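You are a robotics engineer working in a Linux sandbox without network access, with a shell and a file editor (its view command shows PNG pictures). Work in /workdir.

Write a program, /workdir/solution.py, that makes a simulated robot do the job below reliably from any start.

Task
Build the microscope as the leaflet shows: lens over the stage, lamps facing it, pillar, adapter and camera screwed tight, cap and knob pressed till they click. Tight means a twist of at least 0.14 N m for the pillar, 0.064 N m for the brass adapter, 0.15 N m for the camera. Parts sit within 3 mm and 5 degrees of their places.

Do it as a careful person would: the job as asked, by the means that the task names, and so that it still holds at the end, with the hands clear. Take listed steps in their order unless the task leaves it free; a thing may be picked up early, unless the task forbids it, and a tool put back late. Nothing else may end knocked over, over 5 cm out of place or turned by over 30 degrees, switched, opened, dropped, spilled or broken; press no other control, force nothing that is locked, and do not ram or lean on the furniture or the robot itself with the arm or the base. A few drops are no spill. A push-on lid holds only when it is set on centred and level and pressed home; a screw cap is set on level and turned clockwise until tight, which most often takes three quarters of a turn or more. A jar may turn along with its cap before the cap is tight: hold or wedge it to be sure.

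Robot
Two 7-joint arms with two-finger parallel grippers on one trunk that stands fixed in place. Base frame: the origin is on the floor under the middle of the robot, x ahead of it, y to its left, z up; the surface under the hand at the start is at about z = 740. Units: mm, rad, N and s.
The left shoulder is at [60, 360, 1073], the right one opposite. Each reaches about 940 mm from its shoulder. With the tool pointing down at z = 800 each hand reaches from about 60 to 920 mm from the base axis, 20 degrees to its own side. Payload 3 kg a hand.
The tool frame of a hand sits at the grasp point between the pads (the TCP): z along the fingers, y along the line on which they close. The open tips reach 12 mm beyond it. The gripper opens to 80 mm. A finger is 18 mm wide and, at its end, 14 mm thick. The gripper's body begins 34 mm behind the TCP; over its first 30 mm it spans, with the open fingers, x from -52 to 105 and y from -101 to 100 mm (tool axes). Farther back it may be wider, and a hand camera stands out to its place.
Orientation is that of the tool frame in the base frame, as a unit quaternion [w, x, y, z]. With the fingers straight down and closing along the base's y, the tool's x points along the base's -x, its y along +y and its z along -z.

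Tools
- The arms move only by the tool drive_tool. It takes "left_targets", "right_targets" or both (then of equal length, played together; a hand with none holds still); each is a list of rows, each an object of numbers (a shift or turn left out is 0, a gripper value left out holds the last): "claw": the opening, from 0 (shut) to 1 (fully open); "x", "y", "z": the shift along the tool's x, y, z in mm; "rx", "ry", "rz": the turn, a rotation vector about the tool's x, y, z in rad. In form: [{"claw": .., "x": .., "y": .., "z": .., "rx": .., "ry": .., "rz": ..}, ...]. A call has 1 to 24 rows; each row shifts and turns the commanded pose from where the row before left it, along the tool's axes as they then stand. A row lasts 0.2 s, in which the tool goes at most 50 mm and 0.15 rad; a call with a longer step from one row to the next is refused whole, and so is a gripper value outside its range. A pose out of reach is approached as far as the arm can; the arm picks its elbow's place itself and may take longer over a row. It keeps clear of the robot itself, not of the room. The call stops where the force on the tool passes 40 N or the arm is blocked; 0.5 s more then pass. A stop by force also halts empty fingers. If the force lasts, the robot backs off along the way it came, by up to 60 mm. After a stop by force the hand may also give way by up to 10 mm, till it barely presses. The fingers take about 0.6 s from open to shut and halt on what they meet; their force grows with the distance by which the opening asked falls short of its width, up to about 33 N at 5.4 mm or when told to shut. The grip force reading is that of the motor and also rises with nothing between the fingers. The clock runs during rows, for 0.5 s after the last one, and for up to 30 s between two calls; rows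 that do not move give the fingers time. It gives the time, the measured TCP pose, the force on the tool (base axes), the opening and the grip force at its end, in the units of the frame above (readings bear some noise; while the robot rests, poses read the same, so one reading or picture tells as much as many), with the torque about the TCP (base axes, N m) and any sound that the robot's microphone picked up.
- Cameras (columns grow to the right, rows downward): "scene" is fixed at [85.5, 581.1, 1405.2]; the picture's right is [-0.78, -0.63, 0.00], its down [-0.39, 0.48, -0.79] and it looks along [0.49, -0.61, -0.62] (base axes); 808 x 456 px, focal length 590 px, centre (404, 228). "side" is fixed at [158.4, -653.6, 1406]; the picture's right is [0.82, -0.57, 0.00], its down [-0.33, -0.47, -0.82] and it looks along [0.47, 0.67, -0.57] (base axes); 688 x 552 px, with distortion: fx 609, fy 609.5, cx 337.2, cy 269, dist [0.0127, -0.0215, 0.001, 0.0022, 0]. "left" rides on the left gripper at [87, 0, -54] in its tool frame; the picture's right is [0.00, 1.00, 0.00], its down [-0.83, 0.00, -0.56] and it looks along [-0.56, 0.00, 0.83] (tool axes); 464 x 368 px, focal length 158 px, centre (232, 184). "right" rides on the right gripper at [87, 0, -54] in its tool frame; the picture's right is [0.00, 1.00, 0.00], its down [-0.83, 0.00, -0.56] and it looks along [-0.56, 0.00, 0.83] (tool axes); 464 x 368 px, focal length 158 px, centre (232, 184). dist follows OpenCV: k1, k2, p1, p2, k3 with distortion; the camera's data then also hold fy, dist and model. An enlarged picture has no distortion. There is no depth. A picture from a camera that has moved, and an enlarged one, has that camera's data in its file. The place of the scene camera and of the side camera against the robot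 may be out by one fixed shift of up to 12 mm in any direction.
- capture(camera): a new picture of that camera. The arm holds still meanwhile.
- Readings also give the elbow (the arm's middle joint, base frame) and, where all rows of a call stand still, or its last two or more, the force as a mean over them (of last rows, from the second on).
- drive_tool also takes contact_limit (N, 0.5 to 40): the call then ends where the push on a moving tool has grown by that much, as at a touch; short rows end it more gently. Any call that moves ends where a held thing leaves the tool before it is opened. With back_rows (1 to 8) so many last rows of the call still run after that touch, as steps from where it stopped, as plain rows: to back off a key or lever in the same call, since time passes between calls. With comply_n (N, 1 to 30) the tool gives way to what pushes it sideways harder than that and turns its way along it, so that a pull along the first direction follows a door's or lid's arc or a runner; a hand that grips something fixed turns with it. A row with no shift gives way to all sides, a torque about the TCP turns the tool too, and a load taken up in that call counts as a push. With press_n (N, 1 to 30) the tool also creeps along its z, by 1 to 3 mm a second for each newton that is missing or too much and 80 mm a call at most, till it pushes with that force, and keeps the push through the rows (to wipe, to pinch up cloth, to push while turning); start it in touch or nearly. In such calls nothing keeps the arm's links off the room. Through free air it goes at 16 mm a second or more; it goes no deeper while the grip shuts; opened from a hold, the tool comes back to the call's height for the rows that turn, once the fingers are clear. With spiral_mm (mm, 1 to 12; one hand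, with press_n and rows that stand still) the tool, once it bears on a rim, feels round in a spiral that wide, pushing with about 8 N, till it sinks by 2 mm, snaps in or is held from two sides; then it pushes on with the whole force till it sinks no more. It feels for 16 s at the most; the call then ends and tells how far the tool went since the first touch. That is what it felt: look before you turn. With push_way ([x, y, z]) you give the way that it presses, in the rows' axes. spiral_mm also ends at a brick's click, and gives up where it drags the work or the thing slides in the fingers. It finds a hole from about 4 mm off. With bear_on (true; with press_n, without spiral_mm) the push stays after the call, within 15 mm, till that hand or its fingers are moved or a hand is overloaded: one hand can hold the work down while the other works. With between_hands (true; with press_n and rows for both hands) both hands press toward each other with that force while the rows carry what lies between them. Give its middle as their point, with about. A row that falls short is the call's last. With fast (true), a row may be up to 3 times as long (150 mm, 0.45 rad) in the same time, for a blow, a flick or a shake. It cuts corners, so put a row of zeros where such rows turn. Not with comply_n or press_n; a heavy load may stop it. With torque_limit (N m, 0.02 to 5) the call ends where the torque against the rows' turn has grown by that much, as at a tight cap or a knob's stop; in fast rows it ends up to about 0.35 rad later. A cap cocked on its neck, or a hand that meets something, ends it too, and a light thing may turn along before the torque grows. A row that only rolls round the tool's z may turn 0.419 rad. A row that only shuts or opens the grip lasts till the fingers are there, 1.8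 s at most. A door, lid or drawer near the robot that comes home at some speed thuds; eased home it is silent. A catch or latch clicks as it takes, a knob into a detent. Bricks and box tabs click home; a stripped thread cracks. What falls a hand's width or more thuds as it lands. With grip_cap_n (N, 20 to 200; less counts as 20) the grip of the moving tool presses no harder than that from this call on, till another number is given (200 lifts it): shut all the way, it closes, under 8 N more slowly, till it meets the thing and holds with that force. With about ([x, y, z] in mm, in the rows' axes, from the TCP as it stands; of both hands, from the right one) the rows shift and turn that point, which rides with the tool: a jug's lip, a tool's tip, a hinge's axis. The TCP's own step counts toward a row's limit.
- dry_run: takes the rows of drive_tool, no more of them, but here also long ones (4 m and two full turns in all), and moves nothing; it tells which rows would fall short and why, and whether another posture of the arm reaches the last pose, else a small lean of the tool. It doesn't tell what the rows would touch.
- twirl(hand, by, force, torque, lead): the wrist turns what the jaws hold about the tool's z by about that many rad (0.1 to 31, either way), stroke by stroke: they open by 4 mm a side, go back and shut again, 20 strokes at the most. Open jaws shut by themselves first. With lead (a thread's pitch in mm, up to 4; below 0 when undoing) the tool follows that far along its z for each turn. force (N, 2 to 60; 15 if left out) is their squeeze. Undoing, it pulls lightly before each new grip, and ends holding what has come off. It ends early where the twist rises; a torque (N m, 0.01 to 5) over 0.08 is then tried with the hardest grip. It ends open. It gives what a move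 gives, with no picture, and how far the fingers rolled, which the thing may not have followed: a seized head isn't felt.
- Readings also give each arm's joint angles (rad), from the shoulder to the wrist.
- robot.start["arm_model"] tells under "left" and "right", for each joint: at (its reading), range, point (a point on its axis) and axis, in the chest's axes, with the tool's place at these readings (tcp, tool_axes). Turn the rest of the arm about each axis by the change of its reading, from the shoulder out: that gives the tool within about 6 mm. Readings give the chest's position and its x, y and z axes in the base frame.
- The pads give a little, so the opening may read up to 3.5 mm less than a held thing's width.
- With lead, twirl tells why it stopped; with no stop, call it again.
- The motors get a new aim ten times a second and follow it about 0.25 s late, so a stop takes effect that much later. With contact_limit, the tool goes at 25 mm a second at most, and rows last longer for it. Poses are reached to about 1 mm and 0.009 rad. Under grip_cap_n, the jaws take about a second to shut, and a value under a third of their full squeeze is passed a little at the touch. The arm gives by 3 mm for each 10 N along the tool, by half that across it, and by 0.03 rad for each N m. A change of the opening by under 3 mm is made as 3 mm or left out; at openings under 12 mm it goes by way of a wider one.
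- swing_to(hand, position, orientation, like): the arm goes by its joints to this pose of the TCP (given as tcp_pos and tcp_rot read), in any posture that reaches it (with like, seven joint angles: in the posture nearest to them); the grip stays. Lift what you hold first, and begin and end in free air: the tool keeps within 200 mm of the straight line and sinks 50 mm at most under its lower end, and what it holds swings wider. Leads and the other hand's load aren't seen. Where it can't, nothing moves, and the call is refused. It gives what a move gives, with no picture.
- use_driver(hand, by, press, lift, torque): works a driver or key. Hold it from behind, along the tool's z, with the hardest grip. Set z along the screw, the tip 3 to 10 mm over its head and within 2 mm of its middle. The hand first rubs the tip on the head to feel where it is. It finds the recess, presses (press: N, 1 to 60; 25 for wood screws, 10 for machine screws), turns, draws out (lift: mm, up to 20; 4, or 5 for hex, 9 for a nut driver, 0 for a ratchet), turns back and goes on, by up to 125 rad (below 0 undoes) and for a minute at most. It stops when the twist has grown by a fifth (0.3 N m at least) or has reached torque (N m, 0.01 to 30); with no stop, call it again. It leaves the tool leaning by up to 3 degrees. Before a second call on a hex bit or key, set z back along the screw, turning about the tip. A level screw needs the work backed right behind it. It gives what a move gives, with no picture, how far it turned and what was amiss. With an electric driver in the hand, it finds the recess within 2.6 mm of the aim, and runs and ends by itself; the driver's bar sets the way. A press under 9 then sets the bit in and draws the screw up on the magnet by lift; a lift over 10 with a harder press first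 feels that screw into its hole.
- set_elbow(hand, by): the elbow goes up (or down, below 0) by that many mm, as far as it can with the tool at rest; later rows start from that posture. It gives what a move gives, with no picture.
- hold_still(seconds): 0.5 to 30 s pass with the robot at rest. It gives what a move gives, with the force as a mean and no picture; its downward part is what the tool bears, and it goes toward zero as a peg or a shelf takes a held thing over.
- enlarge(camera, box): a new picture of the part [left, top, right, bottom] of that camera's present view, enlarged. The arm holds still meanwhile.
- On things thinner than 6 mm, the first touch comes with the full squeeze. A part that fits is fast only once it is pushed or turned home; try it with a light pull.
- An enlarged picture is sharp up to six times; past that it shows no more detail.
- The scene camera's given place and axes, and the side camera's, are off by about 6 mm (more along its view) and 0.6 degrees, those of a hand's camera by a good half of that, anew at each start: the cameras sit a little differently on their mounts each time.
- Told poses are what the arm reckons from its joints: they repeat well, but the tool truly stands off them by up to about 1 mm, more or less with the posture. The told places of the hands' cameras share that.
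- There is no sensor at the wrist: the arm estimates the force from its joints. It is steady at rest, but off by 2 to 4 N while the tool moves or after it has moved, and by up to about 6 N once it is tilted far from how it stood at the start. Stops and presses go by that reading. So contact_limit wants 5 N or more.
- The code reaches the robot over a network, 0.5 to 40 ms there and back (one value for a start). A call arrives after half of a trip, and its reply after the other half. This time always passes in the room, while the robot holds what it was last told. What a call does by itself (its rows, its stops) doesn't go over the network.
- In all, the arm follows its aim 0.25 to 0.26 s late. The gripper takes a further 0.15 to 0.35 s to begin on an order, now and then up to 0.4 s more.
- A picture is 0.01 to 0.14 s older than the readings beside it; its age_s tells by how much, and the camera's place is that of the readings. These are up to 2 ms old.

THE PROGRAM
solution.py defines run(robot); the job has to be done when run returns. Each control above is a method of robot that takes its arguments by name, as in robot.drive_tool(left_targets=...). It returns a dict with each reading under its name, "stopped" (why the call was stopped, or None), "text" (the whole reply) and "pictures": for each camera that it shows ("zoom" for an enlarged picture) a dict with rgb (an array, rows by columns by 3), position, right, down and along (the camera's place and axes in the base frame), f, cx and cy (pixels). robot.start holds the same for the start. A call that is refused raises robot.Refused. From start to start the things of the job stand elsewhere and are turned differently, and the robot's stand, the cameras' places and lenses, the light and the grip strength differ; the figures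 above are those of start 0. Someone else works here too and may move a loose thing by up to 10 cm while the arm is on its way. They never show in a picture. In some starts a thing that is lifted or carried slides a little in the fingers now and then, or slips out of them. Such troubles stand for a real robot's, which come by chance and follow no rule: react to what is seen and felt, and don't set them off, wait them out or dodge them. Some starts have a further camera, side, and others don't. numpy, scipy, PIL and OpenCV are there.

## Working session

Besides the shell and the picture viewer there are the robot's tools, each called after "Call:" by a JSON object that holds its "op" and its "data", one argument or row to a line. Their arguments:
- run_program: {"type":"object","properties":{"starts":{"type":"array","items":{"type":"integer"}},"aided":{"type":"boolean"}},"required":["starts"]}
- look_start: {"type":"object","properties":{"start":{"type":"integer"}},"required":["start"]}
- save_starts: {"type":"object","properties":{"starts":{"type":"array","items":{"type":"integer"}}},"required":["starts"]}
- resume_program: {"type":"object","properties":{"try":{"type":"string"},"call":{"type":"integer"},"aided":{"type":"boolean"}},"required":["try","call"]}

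Start 0 reads:
time: 0.0
left_tcp_pos: [628.4, 215.1, 1055.0]
left_tcp_rot: [0.0, 0.0, 1.0, 0.0]
left_wrist_force: [0.0, 0.0, 0.0]
left_wrist_torque: [0.0, 0.0, 0.0]
left_width: 80.0
left_grasp_force: 0.0
left_joint angles: [0.176, 0.131, 0.077, 1.946, -0.01, 1.066, 0.258]
left_elbow: [179.0, 331.9, 1376.0]
right_tcp_pos: [617.1, -250.8, 1017.0]
right_tcp_rot: [0.001, -0.001, 1.0, 0.0]
right_wrist_force: [0.0, 0.0, 0.0]
right_wrist_torque: [0.0, 0.0, 0.0]
right_width: 80.0
right_grasp_force: 0.1
right_joint angles: [0.112, 0.113, 0.084, 2.07, -0.012, 0.956, 0.201]
right_elbow: [176.0, -340.1, 1377.9]
chest position: [0.1, -0.1, 1073.1]
chest axes: [[1.0, 0.0004, 0.0], [-0.0004, 1.0, 0.0], [0.0, 0.0, 1.0]]
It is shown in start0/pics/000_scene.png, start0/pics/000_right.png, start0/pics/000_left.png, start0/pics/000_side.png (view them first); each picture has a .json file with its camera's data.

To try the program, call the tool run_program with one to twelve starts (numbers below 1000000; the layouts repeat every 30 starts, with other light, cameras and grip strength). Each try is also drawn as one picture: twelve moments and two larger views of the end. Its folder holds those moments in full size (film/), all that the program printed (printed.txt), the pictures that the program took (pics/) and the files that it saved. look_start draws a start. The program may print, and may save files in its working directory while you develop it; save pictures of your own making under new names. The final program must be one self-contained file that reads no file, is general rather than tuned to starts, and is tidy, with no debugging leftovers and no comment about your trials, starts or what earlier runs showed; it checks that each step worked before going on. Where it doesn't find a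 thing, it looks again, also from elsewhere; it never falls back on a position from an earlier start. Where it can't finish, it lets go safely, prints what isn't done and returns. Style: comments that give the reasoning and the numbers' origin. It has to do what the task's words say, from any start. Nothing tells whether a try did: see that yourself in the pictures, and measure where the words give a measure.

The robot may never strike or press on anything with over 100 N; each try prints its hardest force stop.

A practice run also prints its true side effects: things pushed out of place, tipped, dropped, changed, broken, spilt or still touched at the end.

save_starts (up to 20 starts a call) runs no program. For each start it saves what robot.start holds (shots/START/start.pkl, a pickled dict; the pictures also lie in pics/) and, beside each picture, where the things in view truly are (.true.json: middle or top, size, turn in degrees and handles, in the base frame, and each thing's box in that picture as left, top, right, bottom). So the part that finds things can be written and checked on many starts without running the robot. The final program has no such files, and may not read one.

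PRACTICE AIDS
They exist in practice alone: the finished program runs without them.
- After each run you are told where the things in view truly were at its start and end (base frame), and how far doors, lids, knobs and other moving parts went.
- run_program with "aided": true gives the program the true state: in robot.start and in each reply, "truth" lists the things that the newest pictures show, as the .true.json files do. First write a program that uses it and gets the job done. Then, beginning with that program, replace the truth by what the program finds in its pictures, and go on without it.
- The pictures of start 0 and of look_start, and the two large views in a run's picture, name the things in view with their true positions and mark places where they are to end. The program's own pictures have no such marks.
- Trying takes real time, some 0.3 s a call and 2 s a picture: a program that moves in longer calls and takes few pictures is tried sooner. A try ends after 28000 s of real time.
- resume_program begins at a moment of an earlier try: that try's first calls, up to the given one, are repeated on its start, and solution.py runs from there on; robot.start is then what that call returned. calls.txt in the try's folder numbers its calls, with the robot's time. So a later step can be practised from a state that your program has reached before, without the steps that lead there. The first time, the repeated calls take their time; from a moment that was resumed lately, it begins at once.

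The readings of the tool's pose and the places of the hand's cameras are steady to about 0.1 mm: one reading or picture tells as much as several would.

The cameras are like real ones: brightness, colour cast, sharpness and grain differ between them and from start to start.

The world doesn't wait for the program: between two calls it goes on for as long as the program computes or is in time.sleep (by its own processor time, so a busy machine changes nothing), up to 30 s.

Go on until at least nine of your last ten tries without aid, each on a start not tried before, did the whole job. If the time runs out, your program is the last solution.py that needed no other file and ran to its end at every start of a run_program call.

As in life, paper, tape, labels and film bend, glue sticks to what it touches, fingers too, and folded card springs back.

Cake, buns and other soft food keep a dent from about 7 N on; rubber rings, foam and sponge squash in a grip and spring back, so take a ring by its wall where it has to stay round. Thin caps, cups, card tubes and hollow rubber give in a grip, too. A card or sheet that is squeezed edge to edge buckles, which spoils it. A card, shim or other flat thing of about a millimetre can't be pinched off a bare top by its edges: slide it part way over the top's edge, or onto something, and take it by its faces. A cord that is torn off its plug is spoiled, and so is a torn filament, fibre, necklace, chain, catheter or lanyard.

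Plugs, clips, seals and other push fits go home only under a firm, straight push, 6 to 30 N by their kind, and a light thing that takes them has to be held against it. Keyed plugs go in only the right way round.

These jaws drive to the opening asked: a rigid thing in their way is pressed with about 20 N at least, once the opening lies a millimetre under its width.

```bash
cd /workdir; ls -laR . | head -100; python3 -c "import sys, numpy, scipy, cv2, PIL; print(sys.version, numpy.__version__, scipy.__version__, cv2.__version__, PIL.__version__)"; nproc; free -g
```

```text
.:
total 16
drwxr-xr-x  4 agent agent 4096 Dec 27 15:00 .
drwxr-xr-x 22 root  root  4096 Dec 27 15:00 ..
drwxr-xr-x  2 agent agent 4096 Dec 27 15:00 pics
drwxr-xr-x  3 agent agent 4096 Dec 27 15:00 start0

./pics:
total 8
drwxr-xr-x 2 agent agent 4096 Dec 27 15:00 .
drwxr-xr-x 4 agent agent 4096 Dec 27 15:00 ..

./start0:
total 12
drwxr-xr-x 3 agent agent 4096 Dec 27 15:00 .
drwxr-xr-x 4 agent agent 4096 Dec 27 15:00 ..
drwxr-xr-x 2 agent agent 4096 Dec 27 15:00 pics

./start0/pics:
total 1564
drwxr-xr-x 2 agent agent   4096 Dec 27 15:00 .
drwxr-xr-x 3 agent agent   4096 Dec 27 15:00 ..
-rw-r--r-- 1 agent agent    193 Jan  1  1970 000_left.json
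-rw-r--r-- 1 agent agent 217874 Jan  1  1970 000_left.png
-rw-r--r-- 1 agent agent    192 Jan  1  1970 000_right.json
-rw-r--r-- 1 agent agent 256388 Jan  1  1970 000_right.png
-rw-r--r-- 1 agent agent    194 Jan  1  1970 000_scene.json
-rw-r--r-- 1 agent agent 529114 Jan  1  1970 000_scene.png
-rw-r--r-- 1 agent agent    274 Jan  1  1970 000_side.json
-rw-r--r-- 1 agent agent 563323 Jan  1  1970 000_side.png
3.13.15 (main, Aug  5 2026, 12:25:43) [GCC 15.3.0] 2.3.5 1.16.1 4.12.0 12.3.0
2
               total        used        free      shared  buff/cache   available
Mem:               3           0           3           0           0           3
Swap:              0           0           0
```

View /workdir/start0/pics/000_scene.png

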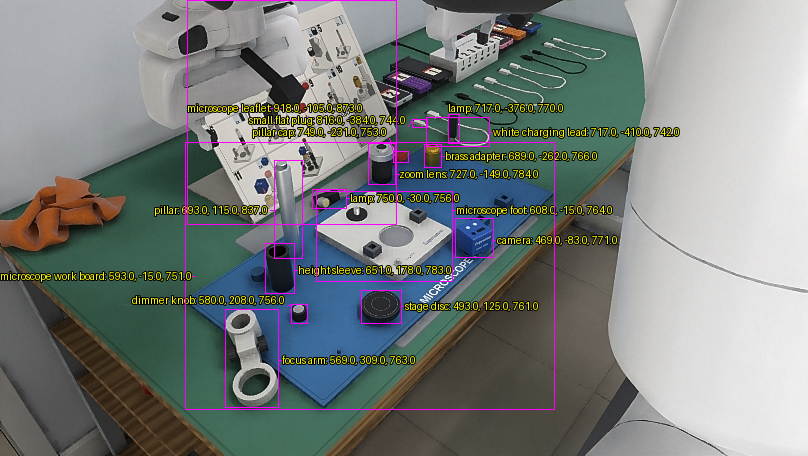

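View /workdir/start0/pics/000_side.png

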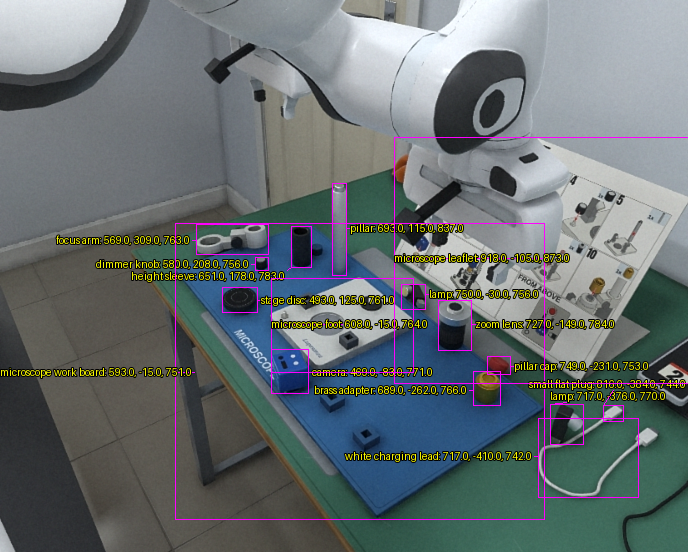

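View /workdir/start0/pics/000_left.png

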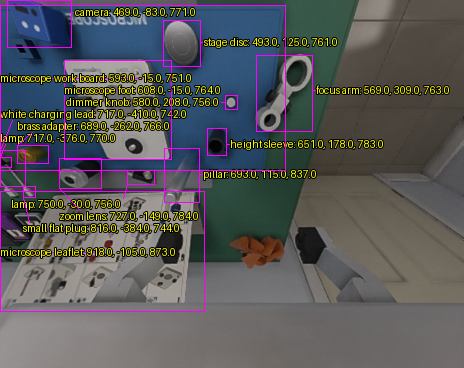

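View /workdir/start0/pics/000_right.png

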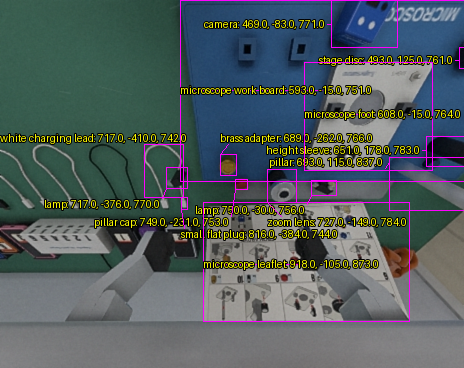

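Call:
{"op": "save_starts", "data": {
  "starts": [0,1,2,3,4,5,6,7,8,9,10,11,12,13,14,15,16,17,18,19]
}}

```text
shots/0: start.pkl, pics/000_scene.true.json, pics/000_right.true.json, pics/000_left.true.json, pics/000_side.true.json
shots/1: start.pkl, pics/000_scene.true.json, pics/000_right.true.json, pics/000_left.true.json, pics/000_side.true.json
shots/2: start.pkl, pics/000_scene.true.json, pics/000_right.true.json, pics/000_left.true.json, pics/000_side.true.json
shots/3: start.pkl, pics/000_scene.true.json, pics/000_right.true.json, pics/000_left.true.json, pics/000_side.true.json
shots/4: start.pkl, pics/000_scene.true.json, pics/000_right.true.json, pics/000_left.true.json, pics/000_side.true.json
shots/5: start.pkl, pics/000_scene.true.json, pics/000_right.true.json, pics/000_left.true.json, pics/000_side.true.json
shots/6: start.pkl, pics/000_scene.true.json, pics/000_right.true.json, pics/000_left.true.json, pics/000_side.true.json
shots/7: start.pkl, pics/000_scene.true.json, pics/000_right.true.json, pics/000_left.true.json, pics/000_side.true.json
shots/8: start.pkl, pics/000_scene.true.json, pics/000_right.true.json, pics/000_left.true.json, pics/000_side.true.json
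shots/9: start.pkl, pics/000_scene.true.json, pics/000_right.true.json, pics/000_left.true.json, pics/000_side.true.json
shots/10: start.pkl, pics/000_scene.true.json, pics/000_right.true.json, pics/000_left.true.json, pics/000_side.true.json
shots/11: start.pkl, pics/000_scene.true.json, pics/000_right.true.json, pics/000_left.true.json, pics/000_side.true.json
shots/12: start.pkl, pics/000_scene.true.json, pics/000_right.true.json, pics/000_left.true.json, pics/000_side.true.json
shots/13: start.pkl, pics/000_scene.true.json, pics/000_right.true.json, pics/000_left.true.json, pics/000_side.true.json
shots/14: start.pkl, pics/000_scene.true.json, pics/000_right.true.json, pics/000_left.true.json, pics/000_side.true.json
shots/15: start.pkl, pics/000_scene.true.json, pics/000_right.true.json, pics/000_left.true.json, pics/000_side.true.json
shots/16: start.pkl, pics/000_scene.true.json, pics/000_right.true.json, pics/000_left.true.json, pics/000_side.true.json
shots/17: start.pkl, pics/000_scene.true.json, pics/000_right.true.json, pics/000_left.true.json, pics/000_side.true.json
shots/18: start.pkl, pics/000_scene.true.json, pics/000_right.true.json, pics/000_left.true.json, pics/000_side.true.json
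shots/19: start.pkl, pics/000_scene.true.json, pics/000_right.true.json, pics/000_left.true.json, pics/000_side.true.json
```

Call:
{"op": "save_starts", "data": {
  "starts": [20,21,22,23,24,25,26,27,28,29]
}}

```text
shots/20: start.pkl, pics/000_scene.true.json, pics/000_right.true.json, pics/000_left.true.json, pics/000_side.true.json
shots/21: start.pkl, pics/000_scene.true.json, pics/000_right.true.json, pics/000_left.true.json, pics/000_side.true.json
shots/22: start.pkl, pics/000_scene.true.json, pics/000_right.true.json, pics/000_left.true.json, pics/000_side.true.json
shots/23: start.pkl, pics/000_scene.true.json, pics/000_right.true.json, pics/000_left.true.json, pics/000_side.true.json
shots/24: start.pkl, pics/000_scene.true.json, pics/000_right.true.json, pics/000_left.true.json, pics/000_side.true.json
shots/25: start.pkl, pics/000_scene.true.json, pics/000_right.true.json, pics/000_left.true.json, pics/000_side.true.json
shots/26: start.pkl, pics/000_scene.true.json, pics/000_right.true.json, pics/000_left.true.json, pics/000_side.true.json
shots/27: start.pkl, pics/000_scene.true.json, pics/000_right.true.json, pics/000_left.true.json, pics/000_side.true.json
shots/28: start.pkl, pics/000_scene.true.json, pics/000_right.true.json, pics/000_left.true.json, pics/000_side.true.json
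shots/29: start.pkl, pics/000_scene.true.json, pics/000_right.true.json, pics/000_left.true.json, pics/000_side.true.json
```

```bash
cd /workdir; ls shots/0 shots/0/pics; cat shots/0/pics/000_scene.true.json; echo; cat shots/0/pics/000_scene.json; echo; cat shots/0/pics/000_side.json; python3 -c "
import pickle
d=pickle.load(open('shots/0/start.pkl','rb'))
for k,v in d.items():
    if k=='pictures':
        for c,p in v.items(): print(c,{a:(b if a!='rgb' else b.shape) for a,b in p.items()})
    else: print(k,v)
"
```

```text
shots/0:
pics
start.pkl

shots/0/pics:
000_left.json
000_left.png
000_left.true.json
000_right.json
000_right.png
000_right.true.json
000_scene.json
000_scene.png
000_scene.true.json
000_side.json
000_side.png
000_side.true.json
{"time_s": 0.0, "things": [{"name": "stage disc", "centre": [493.0, 125.0, 761.0], "size": [58.0, 58.0, 11.0], "yaw": -90.0, "tilt": 0, "foot_top_z": [756.0, 767.0], "box": [361, 290, 401, 323]}, {"name": "lamp", "centre": [750.0, -30.0, 756.0], "size": [34.0, 18.0, 61.0], "yaw": 151.0, "tilt": 96, "foot_top_z": [740.0, 771.0], "box": [312, 189, 346, 208]}, {"name": "lamp", "centre": [717.0, -376.0, 770.0], "size": [34.0, 18.0, 61.0], "yaw": -69.0, "tilt": 0, "foot_top_z": [740.0, 801.0], "box": [448, 114, 459, 143]}, {"name": "height sleeve", "centre": [651.0, 178.0, 783.0], "size": [36.0, 36.0, 70.0], "yaw": 28.0, "tilt": 0, "foot_top_z": [748.0, 818.0], "box": [265, 243, 294, 293]}, {"name": "focus arm", "centre": [569.0, 309.0, 763.0], "size": [56.0, 139.0, 34.0], "yaw": -122.0, "tilt": 8, "foot_top_z": [739.0, 788.0], "box": [225, 309, 278, 407]}, {"name": "zoom lens", "centre": [727.0, -149.0, 784.0], "size": [50.0, 50.0, 73.0], "yaw": -32.0, "tilt": 0, "foot_top_z": [748.0, 821.0], "box": [368, 143, 395, 184]}, {"name":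 "dimmer knob", "centre": [580.0, 208.0, 756.0], "size": [22.0, 22.0, 17.0], "yaw": 83.0, "tilt": 0, "foot_top_z": [748.0, 765.0], "box": [291, 304, 307, 323]}, {"name": "pillar", "centre": [693.0, 115.0, 837.0], "size": [25.0, 25.0, 178.0], "yaw": -90.0, "tilt": 0, "foot_top_z": [748.0, 926.0], "box": [274, 160, 302, 258]}, {"name": "pillar cap", "centre": [749.0, -231.0, 753.0], "size": [30.0, 30.0, 14.0], "yaw": -122.0, "tilt": 26, "foot_top_z": [737.0, 768.0], "box": [393, 151, 408, 162]}, {"name": "brass adapter", "centre": [689.0, -262.0, 766.0], "size": [34.0, 34.0, 36.0], "yaw": 28.0, "tilt": 0, "foot_top_z": [748.0, 784.0], "box": [424, 144, 441, 167]}, {"name": "camera", "centre": [469.0, -83.0, 771.0], "size": [44.0, 44.0, 46.0], "yaw": 75.0, "tilt": 0, "foot_top_z": [748.0, 794.0], "box": [455, 218, 493, 257]}, {"name": "white charging lead", "centre": [717.0, -410.0, 742.0], "corners": [[661.0, -387.0, 742.0], [664.0, -437.0, 742.0], [797.0, -436.0, 744.0], [797.0, -384.0, 744.0]], "top_z": 744.0, "box": [426, 117, 489, 146]}, {"name": "microscope foot", "centre": [608.0, -15.0, 764.0], "size": [148.0, 188.0, 32.0], "yaw": -90.0, "tilt": 0, "foot_top_z": [748.0, 780.0], "box": [316, 191, 452, 281]}, {"name": "microscope work board", "centre": [593.0, -15.0, 751.0], "size": [620.0, 300.0, 23.0], "yaw": -90.0, "tilt": 0, "foot_top_z": [740.0, 763.0], "box": [185, 142, 554, 409]}, {"name": "small flat plug", "centre": [816.0, -384.0, 744.0], "size": [12.0, 8.0, 42.0], "yaw": -90.0, "tilt": 90, "foot_top_z": [740.0, 748.0], "box": [412, 119, 427, 127]}, {"name": "microscope leaflet", "centre": [918.0, -105.0, 873.0], "size": [420.0, 193.0, 265.0], "yaw": -88.0, "tilt": 0, "foot_top_z": [740.0, 1005.0], "box": [187, 0, 396, 224]}]}
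{"position": [85.5, 581.1, 1405.2], "right": [-0.779, -0.627, 0.0], "down": [-0.3873, 0.4812, -0.7864], "along": [0.4931, -0.6126, -0.6177], "f": 589.8, "cx": 404.0, "cy": 228.0, "age_s": 0.047}
{"position": [158.4, -653.6, 1406.0], "right": [0.8221, -0.5693, 0.0], "down": [-0.3252, -0.4697, -0.8208], "along": [0.4672, 0.6748, -0.5713], "f": 609.0, "cx": 337.2, "cy": 269.0, "fy": 609.5, "dist": [0.0127, -0.0215, 0.001, 0.0022, 0], "model": "radial", "age_s": 0.033}stopped None
text time: 0.0
left_tcp_pos: [628.4, 215.1, 1055.0]
left_tcp_rot: [0.0, 0.0, 1.0, 0.0]
left_wrist_force: [0.0, 0.0, 0.0]
left_wrist_torque: [0.0, 0.0, 0.0]
left_width: 80.0
left_grasp_force: 0.0
left_joint angles: [0.176, 0.131, 0.077, 1.946, -0.01, 1.066, 0.258]
left_elbow: [179.0, 331.9, 1376.0]
right_tcp_pos: [617.1, -250.8, 1017.0]
right_tcp_rot: [0.001, -0.001, 1.0, 0.0]
right_wrist_force: [0.0, 0.0, 0.0]
right_wrist_torque: [0.0, 0.0, 0.0]
right_width: 80.0
right_grasp_force: 0.1
right_joint angles: [0.112, 0.113, 0.084, 2.07, -0.012, 0.956, 0.201]
right_elbow: [176.0, -340.1, 1377.9]
chest position: [0.1, -0.1, 1073.1]
chest axes: [[1.0, 0.0004, 0.0], [-0.0004, 1.0, 0.0], [0.0, 0.0, 1.0]]
time 0.0
left_tcp_pos [628.4, 215.1, 1055.0]
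left_tcp_rot [0.0, 0.0, 1.0, 0.0]
left_wrist_force [0.0, 0.0, 0.0]
left_wrist_torque [0.0, 0.0, 0.0]
left_width 80.0
left_grasp_force 0.0
left_joint angles [0.176, 0.131, 0.077, 1.946, -0.01, 1.066, 0.258]
left_elbow [179.0, 331.9, 1376.0]
right_tcp_pos [617.1, -250.8, 1017.0]
right_tcp_rot [0.001, -0.001, 1.0, 0.0]
right_wrist_force [0.0, 0.0, 0.0]
right_wrist_torque [0.0, 0.0, 0.0]
right_width 80.0
right_grasp_force 0.1
right_joint angles [0.112, 0.113, 0.084, 2.07, -0.012, 0.956, 0.201]
right_elbow [176.0, -340.1, 1377.9]
chest position [0.1, -0.1, 1073.1]
chest axes [[1.0, 0.0004, 0.0], [-0.0004, 1.0, 0.0], [0.0, 0.0, 1.0]]
scene {'position': array([  85.5,  581.1, 1405.2]), 'right': array([-0.779, -0.627,  0.   ]), 'down': array([-0.3873,  0.4812, -0.7864]), 'along': array([ 0.4931, -0.6126, -0.6177]), 'f': 589.8, 'cx': 404.0, 'cy': 228.0, 'age_s': 0.047, 'rgb': (456, 808, 3)}
right {'position': array([ 530.4, -251.2, 1069.7]), 'right': array([-0.0015,  1.    , -0.001 ]), 'down': array([0.8258, 0.0018, 0.564 ]), 'along': array([ 5.640e-01,  1.000e-04, -8.258e-01]), 'f': 158.4, 'cx': 232.0, 'cy': 184.0, 'age_s': 0.038, 'rgb': (368, 464, 3)}
left {'position': array([ 542.1,  214.6, 1109.4]), 'right': array([-9.0e-04,  1.0e+00, -1.1e-03]), 'down': array([0.8264, 0.0013, 0.563 ]), 'along': array([ 5.630e-01, -4.000e-04, -8.264e-01]), 'f': 158.4, 'cx': 232.0, 'cy': 184.0, 'age_s': 0.028, 'rgb': (368, 464, 3)}
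side {'position': array([ 158.4, -653.6, 1406. ]), 'right': array([ 0.8221, -0.5693,  0.    ]), 'down': array([-0.3252, -0.4697, -0.8208]), 'along': array([ 0.4672,  0.6748, -0.5713]), 'f': 609.0, 'cx': 337.2, 'cy': 269.0, 'fy': 609.5, 'dist': array([ 0.0127, -0.0215,  0.001 ,  0.0022,  0.    ]), 'model': 'radial', 'age_s': 0.033, 'rgb': (552, 688, 3)}
arm_model {'left': {'at': [0.1768, 0.1302, 0.0761, 1.94587, -0.01134, 1.06587, 0.25813], 'range': [[-2.86234, 2.86234], [-1.72788, 1.72788], [-2.86234, 2.86234], [0.10472, 3.03687], [-2.86234, 2.86234], [-0.57596, 3.12414], [-3.64774, 2.07694]], 'point': [[60.0, 360.0, 0.0], [60.0, 360.0, 0.0], [100.4, 352.8, 313.3], [179.6, 332.3, 302.6], [543.4, 237.3, 189.1], [543.4, 237.3, 189.1], [628.5, 214.9, 82.1]], 'axis': [[0.0, 0.0, -1.0], [0.1759, 0.9844, 0.0], [-0.1278, 0.0228, -0.9915], [0.2496, 0.9683, -0.0099], [-0.8463, 0.2231, 0.4837], [0.2549, 0.967, 0.0], [0.0, 0.0, 1.0]], 'slides': [False, False, False, False, False, False, False], 'tcp': [628.5, 214.9, -17.9], 'tool_axes': [[-1.0, -0.0004, 0.0], [-0.0004, 1.0, 0.0], [0.0, 0.0, -1.0]]}, 'right': {'at': [0.11205, 0.11432, 0.08325, 2.07066, -0.01187, 0.95609, 0.20054], 'range': [[-2.86234, 2.86234], [-1.72788, 1.72788], [-2.86234, 2.86234], [0.10472, 3.03687], [-2.86234, 2.86234], [-0.57596, 3.12414], [-3.64774, 2.07694]], 'point': [[60.0, -360.0, 0.0], [60.0, -360.0, 0.0], [95.8, -356.0, 313.9], [176.2, -340.0, 304.6], [530.5, -268.6, 150.9], [530.5, -268.6, 150.9], [616.9, -251.0, 44.0]], 'axis': [[0.0, 0.0, 1.0], [-0.1118, 0.9937, 0.0], [0.1133, 0.0127, 0.9935], [-0.1936, 0.981, 0.0095], [0.801, 0.1636, -0.5758], [-0.2003, 0.9797, -0.0003], [0.0011, -0.0001, -1.0]], 'slides': [False, False, False, False, False, False, False], 'tcp': [617.0, -251.0, -56.0], 'tool_axes':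 [[-1.0, -0.0011, -0.0011], [-0.0011, 1.0, -0.0001], [0.0011, -0.0001, -1.0]]}}
```

```bash
cd /workdir; python3 -c "
import json,glob
for s in range(30):
    T={}
    for c in ['scene','side','left','right']:
        try: d=json.load(open(f'shots/{s}/pics/000_{c}.true.json'))
        except: continue
        for t in d['things']:
            T[(t['name'],tuple(t.get('centre',[])))]=t
    print('---',s)
    for k,t in sorted(T.items()):
        print('  ',t['name'],t.get('centre'),t.get('size'),t.get('yaw'),t.get('tilt'),t.get('foot_top_z'), {a:b for a,b in t.items() if a not in ('name','centre','size','yaw','tilt','foot_top_z','box','corners','top_z')})
" | head -230
```

```text
--- 0
   brass adapter [689.0, -262.0, 766.0] [34.0, 34.0, 36.0] 28.0 0 [748.0, 784.0] {}
   camera [469.0, -83.0, 771.0] [44.0, 44.0, 46.0] 75.0 0 [748.0, 794.0] {}
   dimmer knob [580.0, 208.0, 756.0] [22.0, 22.0, 17.0] 83.0 0 [748.0, 765.0] {}
   focus arm [569.0, 309.0, 763.0] [56.0, 139.0, 34.0] -122.0 8 [739.0, 788.0] {}
   height sleeve [651.0, 178.0, 783.0] [36.0, 36.0, 70.0] 28.0 0 [748.0, 818.0] {}
   lamp [717.0, -376.0, 770.0] [34.0, 18.0, 61.0] -69.0 0 [740.0, 801.0] {}
   lamp [750.0, -30.0, 756.0] [34.0, 18.0, 61.0] 151.0 96 [740.0, 771.0] {}
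   microscope foot [608.0, -15.0, 764.0] [148.0, 188.0, 32.0] -90.0 0 [748.0, 780.0] {}
   microscope leaflet [918.0, -105.0, 873.0] [420.0, 193.0, 265.0] -88.0 0 [740.0, 1005.0] {}
   microscope work board [593.0, -15.0, 751.0] [620.0, 300.0, 23.0] -90.0 0 [740.0, 763.0] {}
   pillar [693.0, 115.0, 837.0] [25.0, 25.0, 178.0] -90.0 0 [748.0, 926.0] {}
   pillar cap [749.0, -231.0, 753.0] [30.0, 30.0, 14.0] -122.0 26 [737.0, 768.0] {}
   small flat plug [816.0, -384.0, 744.0] [12.0, 8.0, 42.0] -90.0 90 [740.0, 748.0] {}
   stage disc [493.0, 125.0, 761.0] [58.0, 58.0, 11.0] -90.0 0 [756.0, 767.0] {}
   white charging lead [717.0, -410.0, 742.0] None None None None {}
   zoom lens [727.0, -149.0, 784.0] [50.0, 50.0, 73.0] -32.0 0 [748.0, 821.0] {}
--- 1
   brass adapter [708.0, -243.0, 758.0] [34.0, 34.0, 36.0] 173.0 0 [740.0, 776.0] {}
   camera [570.0, -43.0, 771.0] [44.0, 44.0, 46.0] 34.0 0 [748.0, 794.0] {}
   dimmer knob [514.0, 375.0, 756.0] [22.0, 22.0, 17.0] -165.0 0 [748.0, 765.0] {}
   focus arm [529.0, 300.0, 765.0] [56.0, 139.0, 34.0] -90.0 0 [748.0, 782.0] {}
   height sleeve [657.0, 329.0, 783.0] [36.0, 36.0, 70.0] -23.0 0 [748.0, 818.0] {}
   lamp [377.0, -46.0, 754.0] [34.0, 18.0, 61.0] -127.0 99 [738.0, 770.0] {}
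   lamp [683.0, -186.0, 757.0] [34.0, 18.0, 61.0] 105.0 90 [748.0, 766.0] {}
   microscope foot [558.0, 85.0, 764.0] [148.0, 188.0, 32.0] -90.0 0 [748.0, 780.0] {}
   microscope work board [543.0, 85.0, 751.0] [620.0, 300.0, 23.0] -90.0 0 [740.0, 763.0] {}
   pillar [643.0, 215.0, 837.0] [25.0, 25.0, 178.0] -90.0 0 [748.0, 926.0] {}
   pillar cap [402.0, -216.0, 755.0] [30.0, 30.0, 14.0] -155.0 0 [748.0, 762.0] {}
   small flat plug [766.0, -284.0, 744.0] [12.0, 8.0, 42.0] -90.0 90 [740.0, 748.0] {}
   stage disc [443.0, 225.0, 761.0] [58.0, 58.0, 11.0] -90.0 0 [756.0, 767.0] {}
   white charging lead [667.0, -310.0, 742.0] None None None None {}
   wide plug [767.0, -336.0, 744.0] [16.0, 9.0, 44.0] -90.0 90 [740.0, 749.0] {}
   zoom lens [750.0, 24.0, 773.0] [50.0, 50.0, 73.0] 24.0 65 [731.0, 815.0] {}
--- 2
   brass adapter [642.0, -142.0, 766.0] [34.0, 34.0, 36.0] -167.0 0 [748.0, 784.0] {}
   camera [540.0, -64.0, 771.0] [44.0, 44.0, 46.0] -52.0 0 [748.0, 794.0] {}
   dimmer knob [367.0, 301.0, 756.0] [22.0, 22.0, 17.0] -161.0 0 [748.0, 765.0] {}
   focus arm [504.0, 312.0, 765.0] [56.0, 139.0, 34.0] 12.0 0 [748.0, 782.0] {}
   height sleeve [676.0, 339.0, 775.0] [36.0, 36.0, 70.0] 150.0 0 [740.0, 810.0] {}
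   lamp [332.0, 115.0, 754.0] [34.0, 18.0, 61.0] -165.0 95 [737.0, 770.0] {}
   lamp [563.0, -176.0, 757.0] [34.0, 18.0, 61.0] -11.0 90 [748.0, 766.0] {}
   microscope foot [508.0, 85.0, 764.0] [148.0, 188.0, 32.0] -90.0 0 [748.0, 780.0] {}
   microscope work board [493.0, 85.0, 751.0] [620.0, 300.0, 23.0] -90.0 0 [740.0, 763.0] {}
   pillar [593.0, 215.0, 837.0] [25.0, 25.0, 178.0] -90.0 0 [748.0, 926.0] {}
   pillar cap [630.0, -231.0, 753.0] [30.0, 30.0, 14.0] 15.0 27 [738.0, 768.0] {}
   small flat plug [716.0, -284.0, 744.0] [12.0, 8.0, 42.0] -90.0 90 [740.0, 748.0] {}
   stage disc [393.0, 225.0, 761.0] [58.0, 58.0, 11.0] -90.0 0 [756.0, 767.0] {}
   white charging lead [617.0, -310.0, 742.0] None None None None {}
   wide plug [717.0, -336.0, 744.0] [16.0, 9.0, 44.0] -90.0 90 [740.0, 749.0] {}
   zoom lens [432.0, -57.0, 784.0] [50.0, 50.0, 73.0] -101.0 0 [748.0, 821.0] {}
--- 3
   black charging lead [817.0, -384.0, 742.0] None None None None {}
   brass adapter [528.0, -137.0, 762.0] [34.0, 34.0, 36.0] 70.0 17 [738.0, 786.0] {}
   camera [709.0, -14.0, 771.0] [44.0, 44.0, 46.0] 135.0 0 [748.0, 794.0] {}
   dimmer knob [650.0, 415.0, 756.0] [22.0, 22.0, 17.0] 40.0 0 [748.0, 765.0] {}
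   focus arm [758.0, 445.0, 765.0] [56.0, 139.0, 34.0] -101.0 0 [748.0, 782.0] {}
   height sleeve [842.0, 363.0, 783.0] [36.0, 36.0, 70.0] 70.0 0 [748.0, 818.0] {}
   lamp [540.0, 218.0, 757.0] [34.0, 18.0, 61.0] -95.0 105 [740.0, 773.0] {}
   lamp [565.0, -66.0, 757.0] [34.0, 18.0, 61.0] 160.0 90 [748.0, 766.0] {}
   microscope foot [708.0, 135.0, 764.0] [148.0, 188.0, 32.0] -90.0 0 [748.0, 780.0] {}
   pillar [793.0, 265.0, 837.0] [25.0, 25.0, 178.0] -90.0 0 [748.0, 926.0] {}
   pillar cap [790.0, -185.0, 752.0] [30.0, 30.0, 14.0] -170.0 21 [739.0, 765.0] {}
   small flat plug [916.0, -234.0, 744.0] [12.0, 8.0, 42.0] -90.0 90 [740.0, 748.0] {}
   stage disc [593.0, 275.0, 761.0] [58.0, 58.0, 11.0] -90.0 0 [756.0, 767.0] {}
   white charging lead [817.0, -260.0, 742.0] None None None None {}
   wide plug [917.0, -286.0, 744.0] [16.0, 9.0, 44.0] -90.0 90 [740.0, 749.0] {}
   zoom lens [840.0, 0.0, 784.0] [50.0, 50.0, 73.0] -11.0 0 [748.0, 821.0] {}
--- 4
   brass adapter [643.0, -220.0, 766.0] [34.0, 34.0, 36.0] -90.0 0 [748.0, 784.0] {}
   camera [396.0, -43.0, 771.0] [44.0, 44.0, 46.0] -140.0 0 [748.0, 794.0] {}
   dimmer knob [413.0, 255.0, 756.0] [22.0, 22.0, 17.0] 31.0 0 [748.0, 765.0] {}
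   focus arm [557.0, 236.0, 765.0] [56.0, 139.0, 34.0] 21.0 0 [748.0, 782.0] {}
   height sleeve [711.0, 196.0, 775.0] [36.0, 36.0, 70.0] 135.0 0 [740.0, 810.0] {}
   lamp [408.0, -301.0, 757.0] [34.0, 18.0, 61.0] 7.0 90 [748.0, 766.0] {}
   lamp [479.0, -132.0, 757.0] [34.0, 18.0, 61.0] 17.0 90 [748.0, 766.0] {}
   microscope foot [558.0, -15.0, 764.0] [148.0, 188.0, 32.0] -90.0 0 [748.0, 780.0] {}
   microscope work board [543.0, -15.0, 751.0] [620.0, 300.0, 23.0] -90.0 0 [740.0, 763.0] {}
   pillar [643.0, 115.0, 837.0] [25.0, 25.0, 178.0] -90.0 0 [748.0, 926.0] {}
   pillar cap [616.0, -315.0, 755.0] [30.0, 30.0, 14.0] 170.0 0 [748.0, 762.0] {}
   small flat plug [766.0, -384.0, 744.0] [12.0, 8.0, 42.0] -90.0 90 [740.0, 748.0] {}
   stage disc [443.0, 125.0, 761.0] [58.0, 58.0, 11.0] -90.0 0 [756.0, 767.0] {}
   white charging lead [667.0, -410.0, 742.0] None None None None {}
   wide plug [767.0, -436.0, 744.0] [16.0, 9.0, 44.0] -90.0 90 [740.0, 749.0] {}
   zoom lens [744.0, -146.0, 763.0] [50.0, 50.0, 73.0] -91.0 85 [725.0, 801.0] {}
--- 5
   brass adapter [578.0, -118.0, 766.0] [34.0, 34.0, 36.0] 149.0 0 [748.0, 784.0] {}
   camera [499.0, -69.0, 771.0] [44.0, 44.0, 46.0] 14.0 0 [748.0, 794.0] {}
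   dimmer knob [490.0, 384.0, 756.0] [22.0, 22.0, 17.0] -15.0 0 [748.0, 765.0] {}
   focus arm [479.0, 300.0, 765.0] [56.0, 139.0, 34.0] -90.0 0 [748.0, 782.0] {}
   height sleeve [669.0, 280.0, 775.0] [36.0, 36.0, 70.0] -150.0 0 [740.0, 810.0] {}
   lamp [352.0, 33.0, 757.0] [34.0, 18.0, 61.0] -111.0 90 [748.0, 766.0] {}
   lamp [677.0, -226.0, 748.0] [34.0, 18.0, 61.0] -40.0 68 [721.0, 775.0] {}
   microscope foot [508.0, 85.0, 764.0] [148.0, 188.0, 32.0] -90.0 0 [748.0, 780.0] {}
   microscope work board [493.0, 85.0, 751.0] [620.0, 300.0, 23.0] -90.0 0 [740.0, 763.0] {}
   pillar [593.0, 215.0, 837.0] [25.0, 25.0, 178.0] -90.0 0 [748.0, 926.0] {}
   pillar cap [668.0, -122.0, 747.0] [30.0, 30.0, 14.0] 47.0 0 [740.0, 754.0] {}
   small flat plug [716.0, -284.0, 744.0] [12.0, 8.0, 42.0] -90.0 90 [740.0, 748.0] {}
   stage disc [393.0, 225.0, 761.0] [58.0, 58.0, 11.0] -90.0 0 [756.0, 767.0] {}
   white charging lead [617.0, -310.0, 742.0] None None None None {}
   wide plug [717.0, -336.0, 744.0] [16.0, 9.0, 44.0] -90.0 90 [740.0, 749.0] {}
   zoom lens [593.0, -45.0, 784.0] [50.0, 50.0, 73.0] -90.0 0 [748.0, 821.0] {}
--- 6
   brass adapter [673.0, -311.0, 766.0] [34.0, 34.0, 36.0] -113.0 0 [748.0, 784.0] {}
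   camera [574.0, -217.0, 771.0] [44.0, 44.0, 46.0] -90.0 0 [748.0, 794.0] {}
   dimmer knob [493.0, 243.0, 756.0] [22.0, 22.0, 17.0] -23.0 0 [748.0, 765.0] {}
   focus arm [579.0, 150.0, 765.0] [56.0, 139.0, 34.0] -90.0 0 [748.0, 782.0] {}
   height sleeve [690.0, 199.0, 783.0] [36.0, 36.0, 70.0] 141.0 0 [748.0, 818.0] {}
   lamp [438.0, 35.0, 757.0] [34.0, 18.0, 61.0] 88.0 90 [748.0, 766.0] {}
   lamp [780.0, -345.0, 748.0] [34.0, 18.0, 61.0] -10.0 68 [721.0, 775.0] {}
   microscope foot [608.0, -65.0, 764.0] [148.0, 188.0, 32.0] -90.0 0 [748.0, 780.0] {}
   microscope leaflet [899.0, -85.0, 873.0] [420.0, 193.0, 265.0] -98.0 0 [740.0, 1005.0] {}
   microscope work board [593.0, -65.0, 751.0] [620.0, 300.0, 23.0] -90.0 0 [740.0, 763.0] {}
   pillar [693.0, 65.0, 837.0] [25.0, 25.0, 178.0] -90.0 0 [748.0, 926.0] {}
   pillar cap [435.0, -303.0, 752.0] [30.0, 30.0, 14.0] -82.0 23 [739.0, 765.0] {}
   stage disc [493.0, 75.0, 761.0] [58.0, 58.0, 11.0] -90.0 0 [756.0, 767.0] {}
   white charging lead [717.0, -460.0, 742.0] None None None None {}
   zoom lens [647.0, -195.0, 784.0] [50.0, 50.0, 73.0] 29.0 0 [748.0, 821.0] {}
--- 7
   brass adapter [808.0, -260.0, 762.0] [34.0, 34.0, 36.0] -142.0 17 [738.0, 787.0] {}
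   camera [505.0, -97.0, 771.0] [44.0, 44.0, 46.0] -80.0 0 [748.0, 794.0] {}
   dimmer knob [587.0, 304.0, 753.0] [22.0, 22.0, 17.0] 175.0 30 [739.0, 766.0] {}
   focus arm [629.0, 200.0, 765.0] [56.0, 139.0, 34.0] -90.0 0 [748.0, 782.0] {}
   height sleeve [855.0, 200.0, 757.0] [36.0, 36.0, 70.0] -87.0 90 [732.0, 783.0] {}
   lamp [475.0, -275.0, 749.0] [34.0, 18.0, 61.0] -12.0 90 [740.0, 758.0] {}
   lamp [585.0, -164.0, 757.0] [34.0, 18.0, 61.0] 21.0 90 [748.0, 766.0] {}
   microscope foot [658.0, -15.0, 764.0] [148.0, 188.0, 32.0] -90.0 0 [748.0, 780.0] {}
   microscope work board [643.0, -15.0, 751.0] [620.0, 300.0, 23.0] -90.0 0 [740.0, 763.0] {}
   pillar [743.0, 115.0, 837.0] [25.0, 25.0, 178.0] -90.0 0 [748.0, 926.0] {}
   pillar cap [729.0, -224.0, 755.0] [30.0, 30.0, 14.0] -10.0 0 [748.0, 762.0] {}
   stage disc [543.0, 125.0, 761.0] [58.0, 58.0, 11.0] -90.0 0 [756.0, 767.0] {}
   zoom lens [805.0, -66.0, 767.0] [50.0, 50.0, 73.0] 142.0 94 [729.0, 804.0] {}
--- 8
   brass adapter [760.0, -96.0, 758.0] [34.0, 34.0, 36.0] -14.0 180 [740.0, 776.0] {}
   camera [394.0, 77.0, 771.0] [44.0, 44.0, 46.0] 30.0 0 [748.0, 794.0] {}
   dimmer knob [508.0, 425.0, 756.0] [22.0, 22.0, 17.0] -10.0 0 [748.0, 765.0] {}
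   focus arm [529.0, 350.0, 765.0] [56.0, 139.0, 34.0] -90.0 0 [748.0, 782.0] {}
   height sleeve [678.0, 336.0, 783.0] [36.0, 36.0, 70.0] 44.0 0 [748.0, 818.0] {}
   lamp [617.0, -97.0, 757.0] [34.0, 18.0, 61.0] 87.0 90 [748.0, 766.0] {}
   lamp [629.0, -17.0, 757.0] [34.0, 18.0, 61.0] -37.0 90 [748.0, 766.0] {}
   microscope foot [558.0, 135.0, 764.0] [148.0, 188.0, 32.0] -90.0 0 [748.0, 780.0] {}
   microscope leaflet [879.0, 24.0, 873.0] [420.0, 193.0, 265.0] -91.0 0 [740.0, 1005.0] {}
   microscope work board [543.0, 135.0, 751.0] [620.0, 300.0, 23.0] -90.0 0 [740.0, 763.0] {}
   pillar [643.0, 265.0, 837.0] [25.0, 25.0, 178.0] -90.0 0 [748.0, 926.0] {}
   pillar cap [734.0, -170.0, 747.0] [30.0, 30.0, 14.0] -46.0 0 [740.0, 754.0] {}
   small flat plug [766.0, -234.0, 744.0] [12.0, 8.0, 42.0] -90.0 90 [740.0, 748.0] {}
   stage disc [443.0, 275.0, 761.0] [58.0, 58.0, 11.0] -90.0 0 [756.0, 767.0] {}
   white charging lead [667.0, -260.0, 742.0] None None None None {}
   zoom lens [748.0, 50.0, 763.0] [50.0, 50.0, 73.0] 102.0 85 [725.0, 801.0] {}
--- 9
   black charging lead [718.0, -534.0, 742.0] None None None None {}
   brass adapter [784.0, -330.0, 758.0] [34.0, 34.0, 36.0] 168.0 0 [740.0, 776.0] {}
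   camera [716.0, -183.0, 771.0] [44.0, 44.0, 46.0] 64.0 0 [748.0, 794.0] {}
   dimmer knob [599.0, 257.0, 756.0] [22.0, 22.0, 17.0] -108.0 0 [748.0, 765.0] {}
   focus arm [579.0, 200.0, 765.0] [56.0, 139.0, 34.0] -90.0 0 [748.0, 782.0] {}
   height sleeve [799.0, 238.0, 757.0] [36.0, 36.0, 70.0] 86.0 90 [732.0, 783.0] {}
   lamp [471.0, 54.0, 757.0] [34.0, 18.0, 61.0] 58.0 90 [748.0, 766.0] {}
   lamp [506.0, -230.0, 780.0] [34.0, 18.0, 61.0] 0.0 0 [750.0, 811.0] {}
   microscope foot [608.0, -15.0, 764.0] [148.0, 188.0, 32.0] -90.0 0 [748.0, 780.0] {}
   microscope work board [593.0, -15.0, 751.0] [620.0, 300.0, 23.0] -90.0 0 [740.0, 763.0] {}
   pillar [693.0, 115.0, 837.0] [25.0, 25.0, 178.0] -90.0 0 [748.0, 926.0] {}
   pillar cap [695.0, -334.0, 752.0] [30.0, 30.0, 14.0] -63.0 21 [738.0, 766.0] {}
   small flat plug [816.0, -384.0, 744.0] [12.0, 8.0, 42.0] -90.0 90 [740.0, 748.0] {}
   stage disc [493.0, 125.0, 761.0] [58.0, 58.0, 11.0] -90.0 0 [756.0, 767.0] {}
   white charging lead [717.0, -410.0, 742.0] None None None None {}
   zoom lens [464.0, -55.0, 784.0] [50.0, 50.0, 73.0] 25.0 0 [748.0, 821.0] {}
--- 10
   brass adapter [787.0, -364.0, 758.0] [34.0, 34.0, 36.0] -76.0 0 [740.0, 776.0] {}
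   camera [445.0, -162.0, 771.0] [44.0, 44.0, 46.0] -44.0 0 [748.0, 794.0] {}
   dimmer knob [699.0, 241.0, 756.0] [22.0, 22.0, 17.0] 44.0 0 [748.0, 765.0] {}
   focus arm [464.0, 185.0, 765.0] [56.0, 139.0, 34.0] 53.0 0 [748.0, 782.0] {}
   height sleeve [652.0, 140.0, 783.0] [36.0, 36.0, 70.0] 104.0 0 [748.0, 818.0] {}
   lamp [694.0, -394.0, 770.0] [34.0, 18.0, 61.0] 59.0 0 [740.0, 801.0] {}
   lamp [759.0, -39.0, 749.0] [34.0, 18.0, 61.0] 175.0 90 [740.0, 758.0] {}
   microscope foot [608.0, -65.0, 764.0] [148.0, 188.0, 32.0] -90.0 0 [748.0, 780.0] {}
   microscope work board [593.0, -65.0, 751.0] [620.0, 300.0, 23.0] -90.0 0 [740.0, 763.0] {}
   pillar [693.0, 65.0, 837.0] [25.0, 25.0, 178.0] -90.0 0 [748.0, 926.0] {}
   pillar cap [457.0, -345.0, 755.0] [30.0, 30.0, 14.0] 139.0 0 [748.0, 762.0] {}
   stage disc [493.0, 75.0, 761.0] [58.0, 58.0, 11.0] -90.0 0 [756.0, 767.0] {}
   white charging lead [717.0, -460.0, 742.0] None None None None {}
   zoom lens [737.0, -192.0, 784.0] [50.0, 50.0, 73.0] -7.0 0 [748.0, 821.0] {}
--- 11
   brass adapter [831.0, -311.0, 758.0] [34.0, 34.0, 36.0] -120.0 0 [740.0, 776.0] {}
   camera [520.0, 32.0, 771.0] [44.0, 44.0, 46.0] 28.0 0 [748.0, 794.0] {}
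   dimmer knob [548.0, 291.0, 756.0] [22.0, 22.0, 17.0] 146.0 0 [748.0, 765.0] {}
   focus arm [629.0, 200.0, 765.0] [56.0, 139.0, 34.0] -90.0 0 [748.0, 782.0] {}
   height sleeve [739.0, 279.0, 783.0] [36.0, 36.0, 70.0] -174.0 0 [748.0, 818.0] {}
   lamp [663.0, -132.0, 757.0] [34.0, 18.0, 61.0] 17.0 90 [748.0, 766.0] {}
   lamp [769.0, -353.0, 770.0] [34.0, 18.0, 61.0] -43.0 0 [740.0, 801.0] {}
   microscope foot [658.0, -15.0, 764.0] [148.0, 188.0, 32.0] -90.0 0 [748.0, 780.0] {}
   microscope leaflet [979.0, -44.0, 873.0] [420.0, 193.0, 265.0] -103.0 0 [740.0, 1005.0] {}
   microscope work board [643.0, -15.0, 751.0] [620.0, 300.0, 23.0] -90.0 0 [740.0, 763.0] {}
   pillar [743.0, 115.0, 837.0] [25.0, 25.0, 178.0] -90.0 0 [748.0, 926.0] {}
   pillar cap [763.0, -269.0, 755.0] [30.0, 30.0, 14.0] -178.0 0 [748.0, 762.0] {}
   small flat plug [866.0, -384.0, 744.0] [12.0, 8.0, 42.0] -90.0 90 [740.0, 748.0] {}
   stage disc [543.0, 125.0, 761.0] [58.0, 58.0, 11.0] -90.0 0 [756.0, 767.0] {}
   white charging lead [767.0, -410.0, 742.0] None None None None {}
   zoom lens [734.0, -190.0, 784.0] [50.0, 50.0, 73.0] -19.0 0 [748.0, 821.0] {}
--- 12
   brass adapter [809.0, -234.0, 762.0] [34.0, 34.0, 36.0] -85.0 17 [740.0, 785.0] {}
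   camera [625.0, -152.0, 771.0] [44.0, 44.0, 46.0] 29.0 0 [748.0, 794.0] {}
   dimmer knob [498.0, 268.0, 756.0] [22.0, 22.0, 17.0] 65.0 0 [748.0, 765.0] {}
   focus arm [626.0, 289.0, 765.0] [56.0, 139.0, 34.0] -176.0 0 [748.0, 782.0] {}
   height sleeve [869.0, 217.0, 775.0] [36.0, 36.0, 70.0] -123.0 0 [740.0, 810.0] {}
   lamp [492.0, -164.0, 757.0] [34.0, 18.0, 61.0] -159.0 90 [748.0, 766.0] {}
   lamp [509.0, -324.0, 758.0] [34.0, 18.0, 61.0] 9.0 106 [740.0, 775.0] {}
   microscope foot [658.0, -15.0, 764.0] [148.0, 188.0, 32.0] -90.0 0 [748.0, 780.0] {}
   microscope work board [643.0, -15.0, 751.0] [620.0, 300.0, 23.0] -90.0 0 [740.0, 763.0] {}
   pillar [743.0, 115.0, 837.0] [25.0, 25.0, 178.0] -90.0 0 [748.0, 926.0] {}
   pillar cap [813.0, -299.0, 747.0] [30.0, 30.0, 14.0] 129.0 0 [740.0, 754.0] {}
   stage disc [543.0, 125.0, 761.0] [58.0, 58.0, 11.0] -90.0 0 [756.0, 767.0] {}
   zoom lens [512.0, -40.0, 784.0] [50.0, 50.0, 73.0] -131.0 0 [748.0, 821.0] {}
--- 13
   black charging lead [718.0, -484.0, 742.0] None None None None {}
   brass adapter [698.0, -198.0, 766.0] [34.0, 34.0, 36.0] -102.0 0 [748.0, 784.0] {}
   camera [547.0, -119.0, 771.0] [44.0, 44.0, 46.0] -27.0 0 [748.0, 794.0] {}
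   dimmer knob [446.0, 255.0, 756.0] [22.0, 22.0, 17.0] 154.0 0 [748.0, 765.0] {}
   focus arm [627.0, 275.0, 765.0] [56.0, 139.0, 34.0] 110.0 0 [748.0, 782.0] {}
   height sleeve [775.0, 268.0, 775.0] [36.0, 36.0, 70.0] -82.0 0 [740.0, 810.0] {}
   lamp [688.0, -244.0, 757.0] [34.0, 18.0, 61.0] 65.0 90 [748.0, 766.0] {}
   lamp [757.0, -77.0, 753.0] [34.0, 18.0, 61.0] -70.0 75 [735.0, 772.0] {}
   microscope foot [608.0, 35.0, 764.0] [148.0, 188.0, 32.0] -90.0 0 [748.0, 780.0] {}
   microscope work board [593.0, 35.0, 751.0] [620.0, 300.0, 23.0] -90.0 0 [740.0, 763.0] {}
   pillar [693.0, 165.0, 837.0] [25.0, 25.0, 178.0] -90.0 0 [748.0, 926.0] {}
   pillar cap [779.0, -268.0, 747.0] [30.0, 30.0, 14.0] 19.0 0 [740.0, 754.0] {}
   small flat plug [816.0, -334.0, 744.0] [12.0, 8.0, 42.0] -90.0 90 [740.0, 748.0] {}
   stage disc [493.0, 175.0, 761.0] [58.0, 58.0, 11.0] -90.0 0 [756.0, 767.0] {}
   white charging lead [717.0, -360.0, 742.0] None None None None {}
   zoom lens [640.0, -89.0, 784.0] [50.0, 50.0, 73.0] 123.0 0 [748.0, 821.0] {}
--- 14Traceback (most recent call last):
  File "<string>", line 12, in <module>
    print('  ',t['name'],t.get('centre'),t.get('size'),t.get('yaw'),t.get('tilt'),t.get('foot_top_z'), {a:b for a,b in t.items() if a not in ('name','centre','size','yaw','tilt','foot_top_z','box','corners','top_z')})
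    ~~~~~^^^^^^^^^^^^^^^^^^^^^^^^^^^^^^^^^^^^^^^^^^^^^^^^^^^^^^^^^^^^^^^^^^^^^^^^^^^^^^^^^^^^^^^^^^^^^^^^^^^^^^^^^^^^^^^^^^^^^^^^^^^^^^^^^^^^^^^^^^^^^^^^^^^^^^^^^^^^^^^^^^^^^^^^^^^^^^^^^^^^^^^^^^^^^^^^^^^^^^^^^^^^^^^^
BrokenPipeError: [Errno 32] Broken pipe
```

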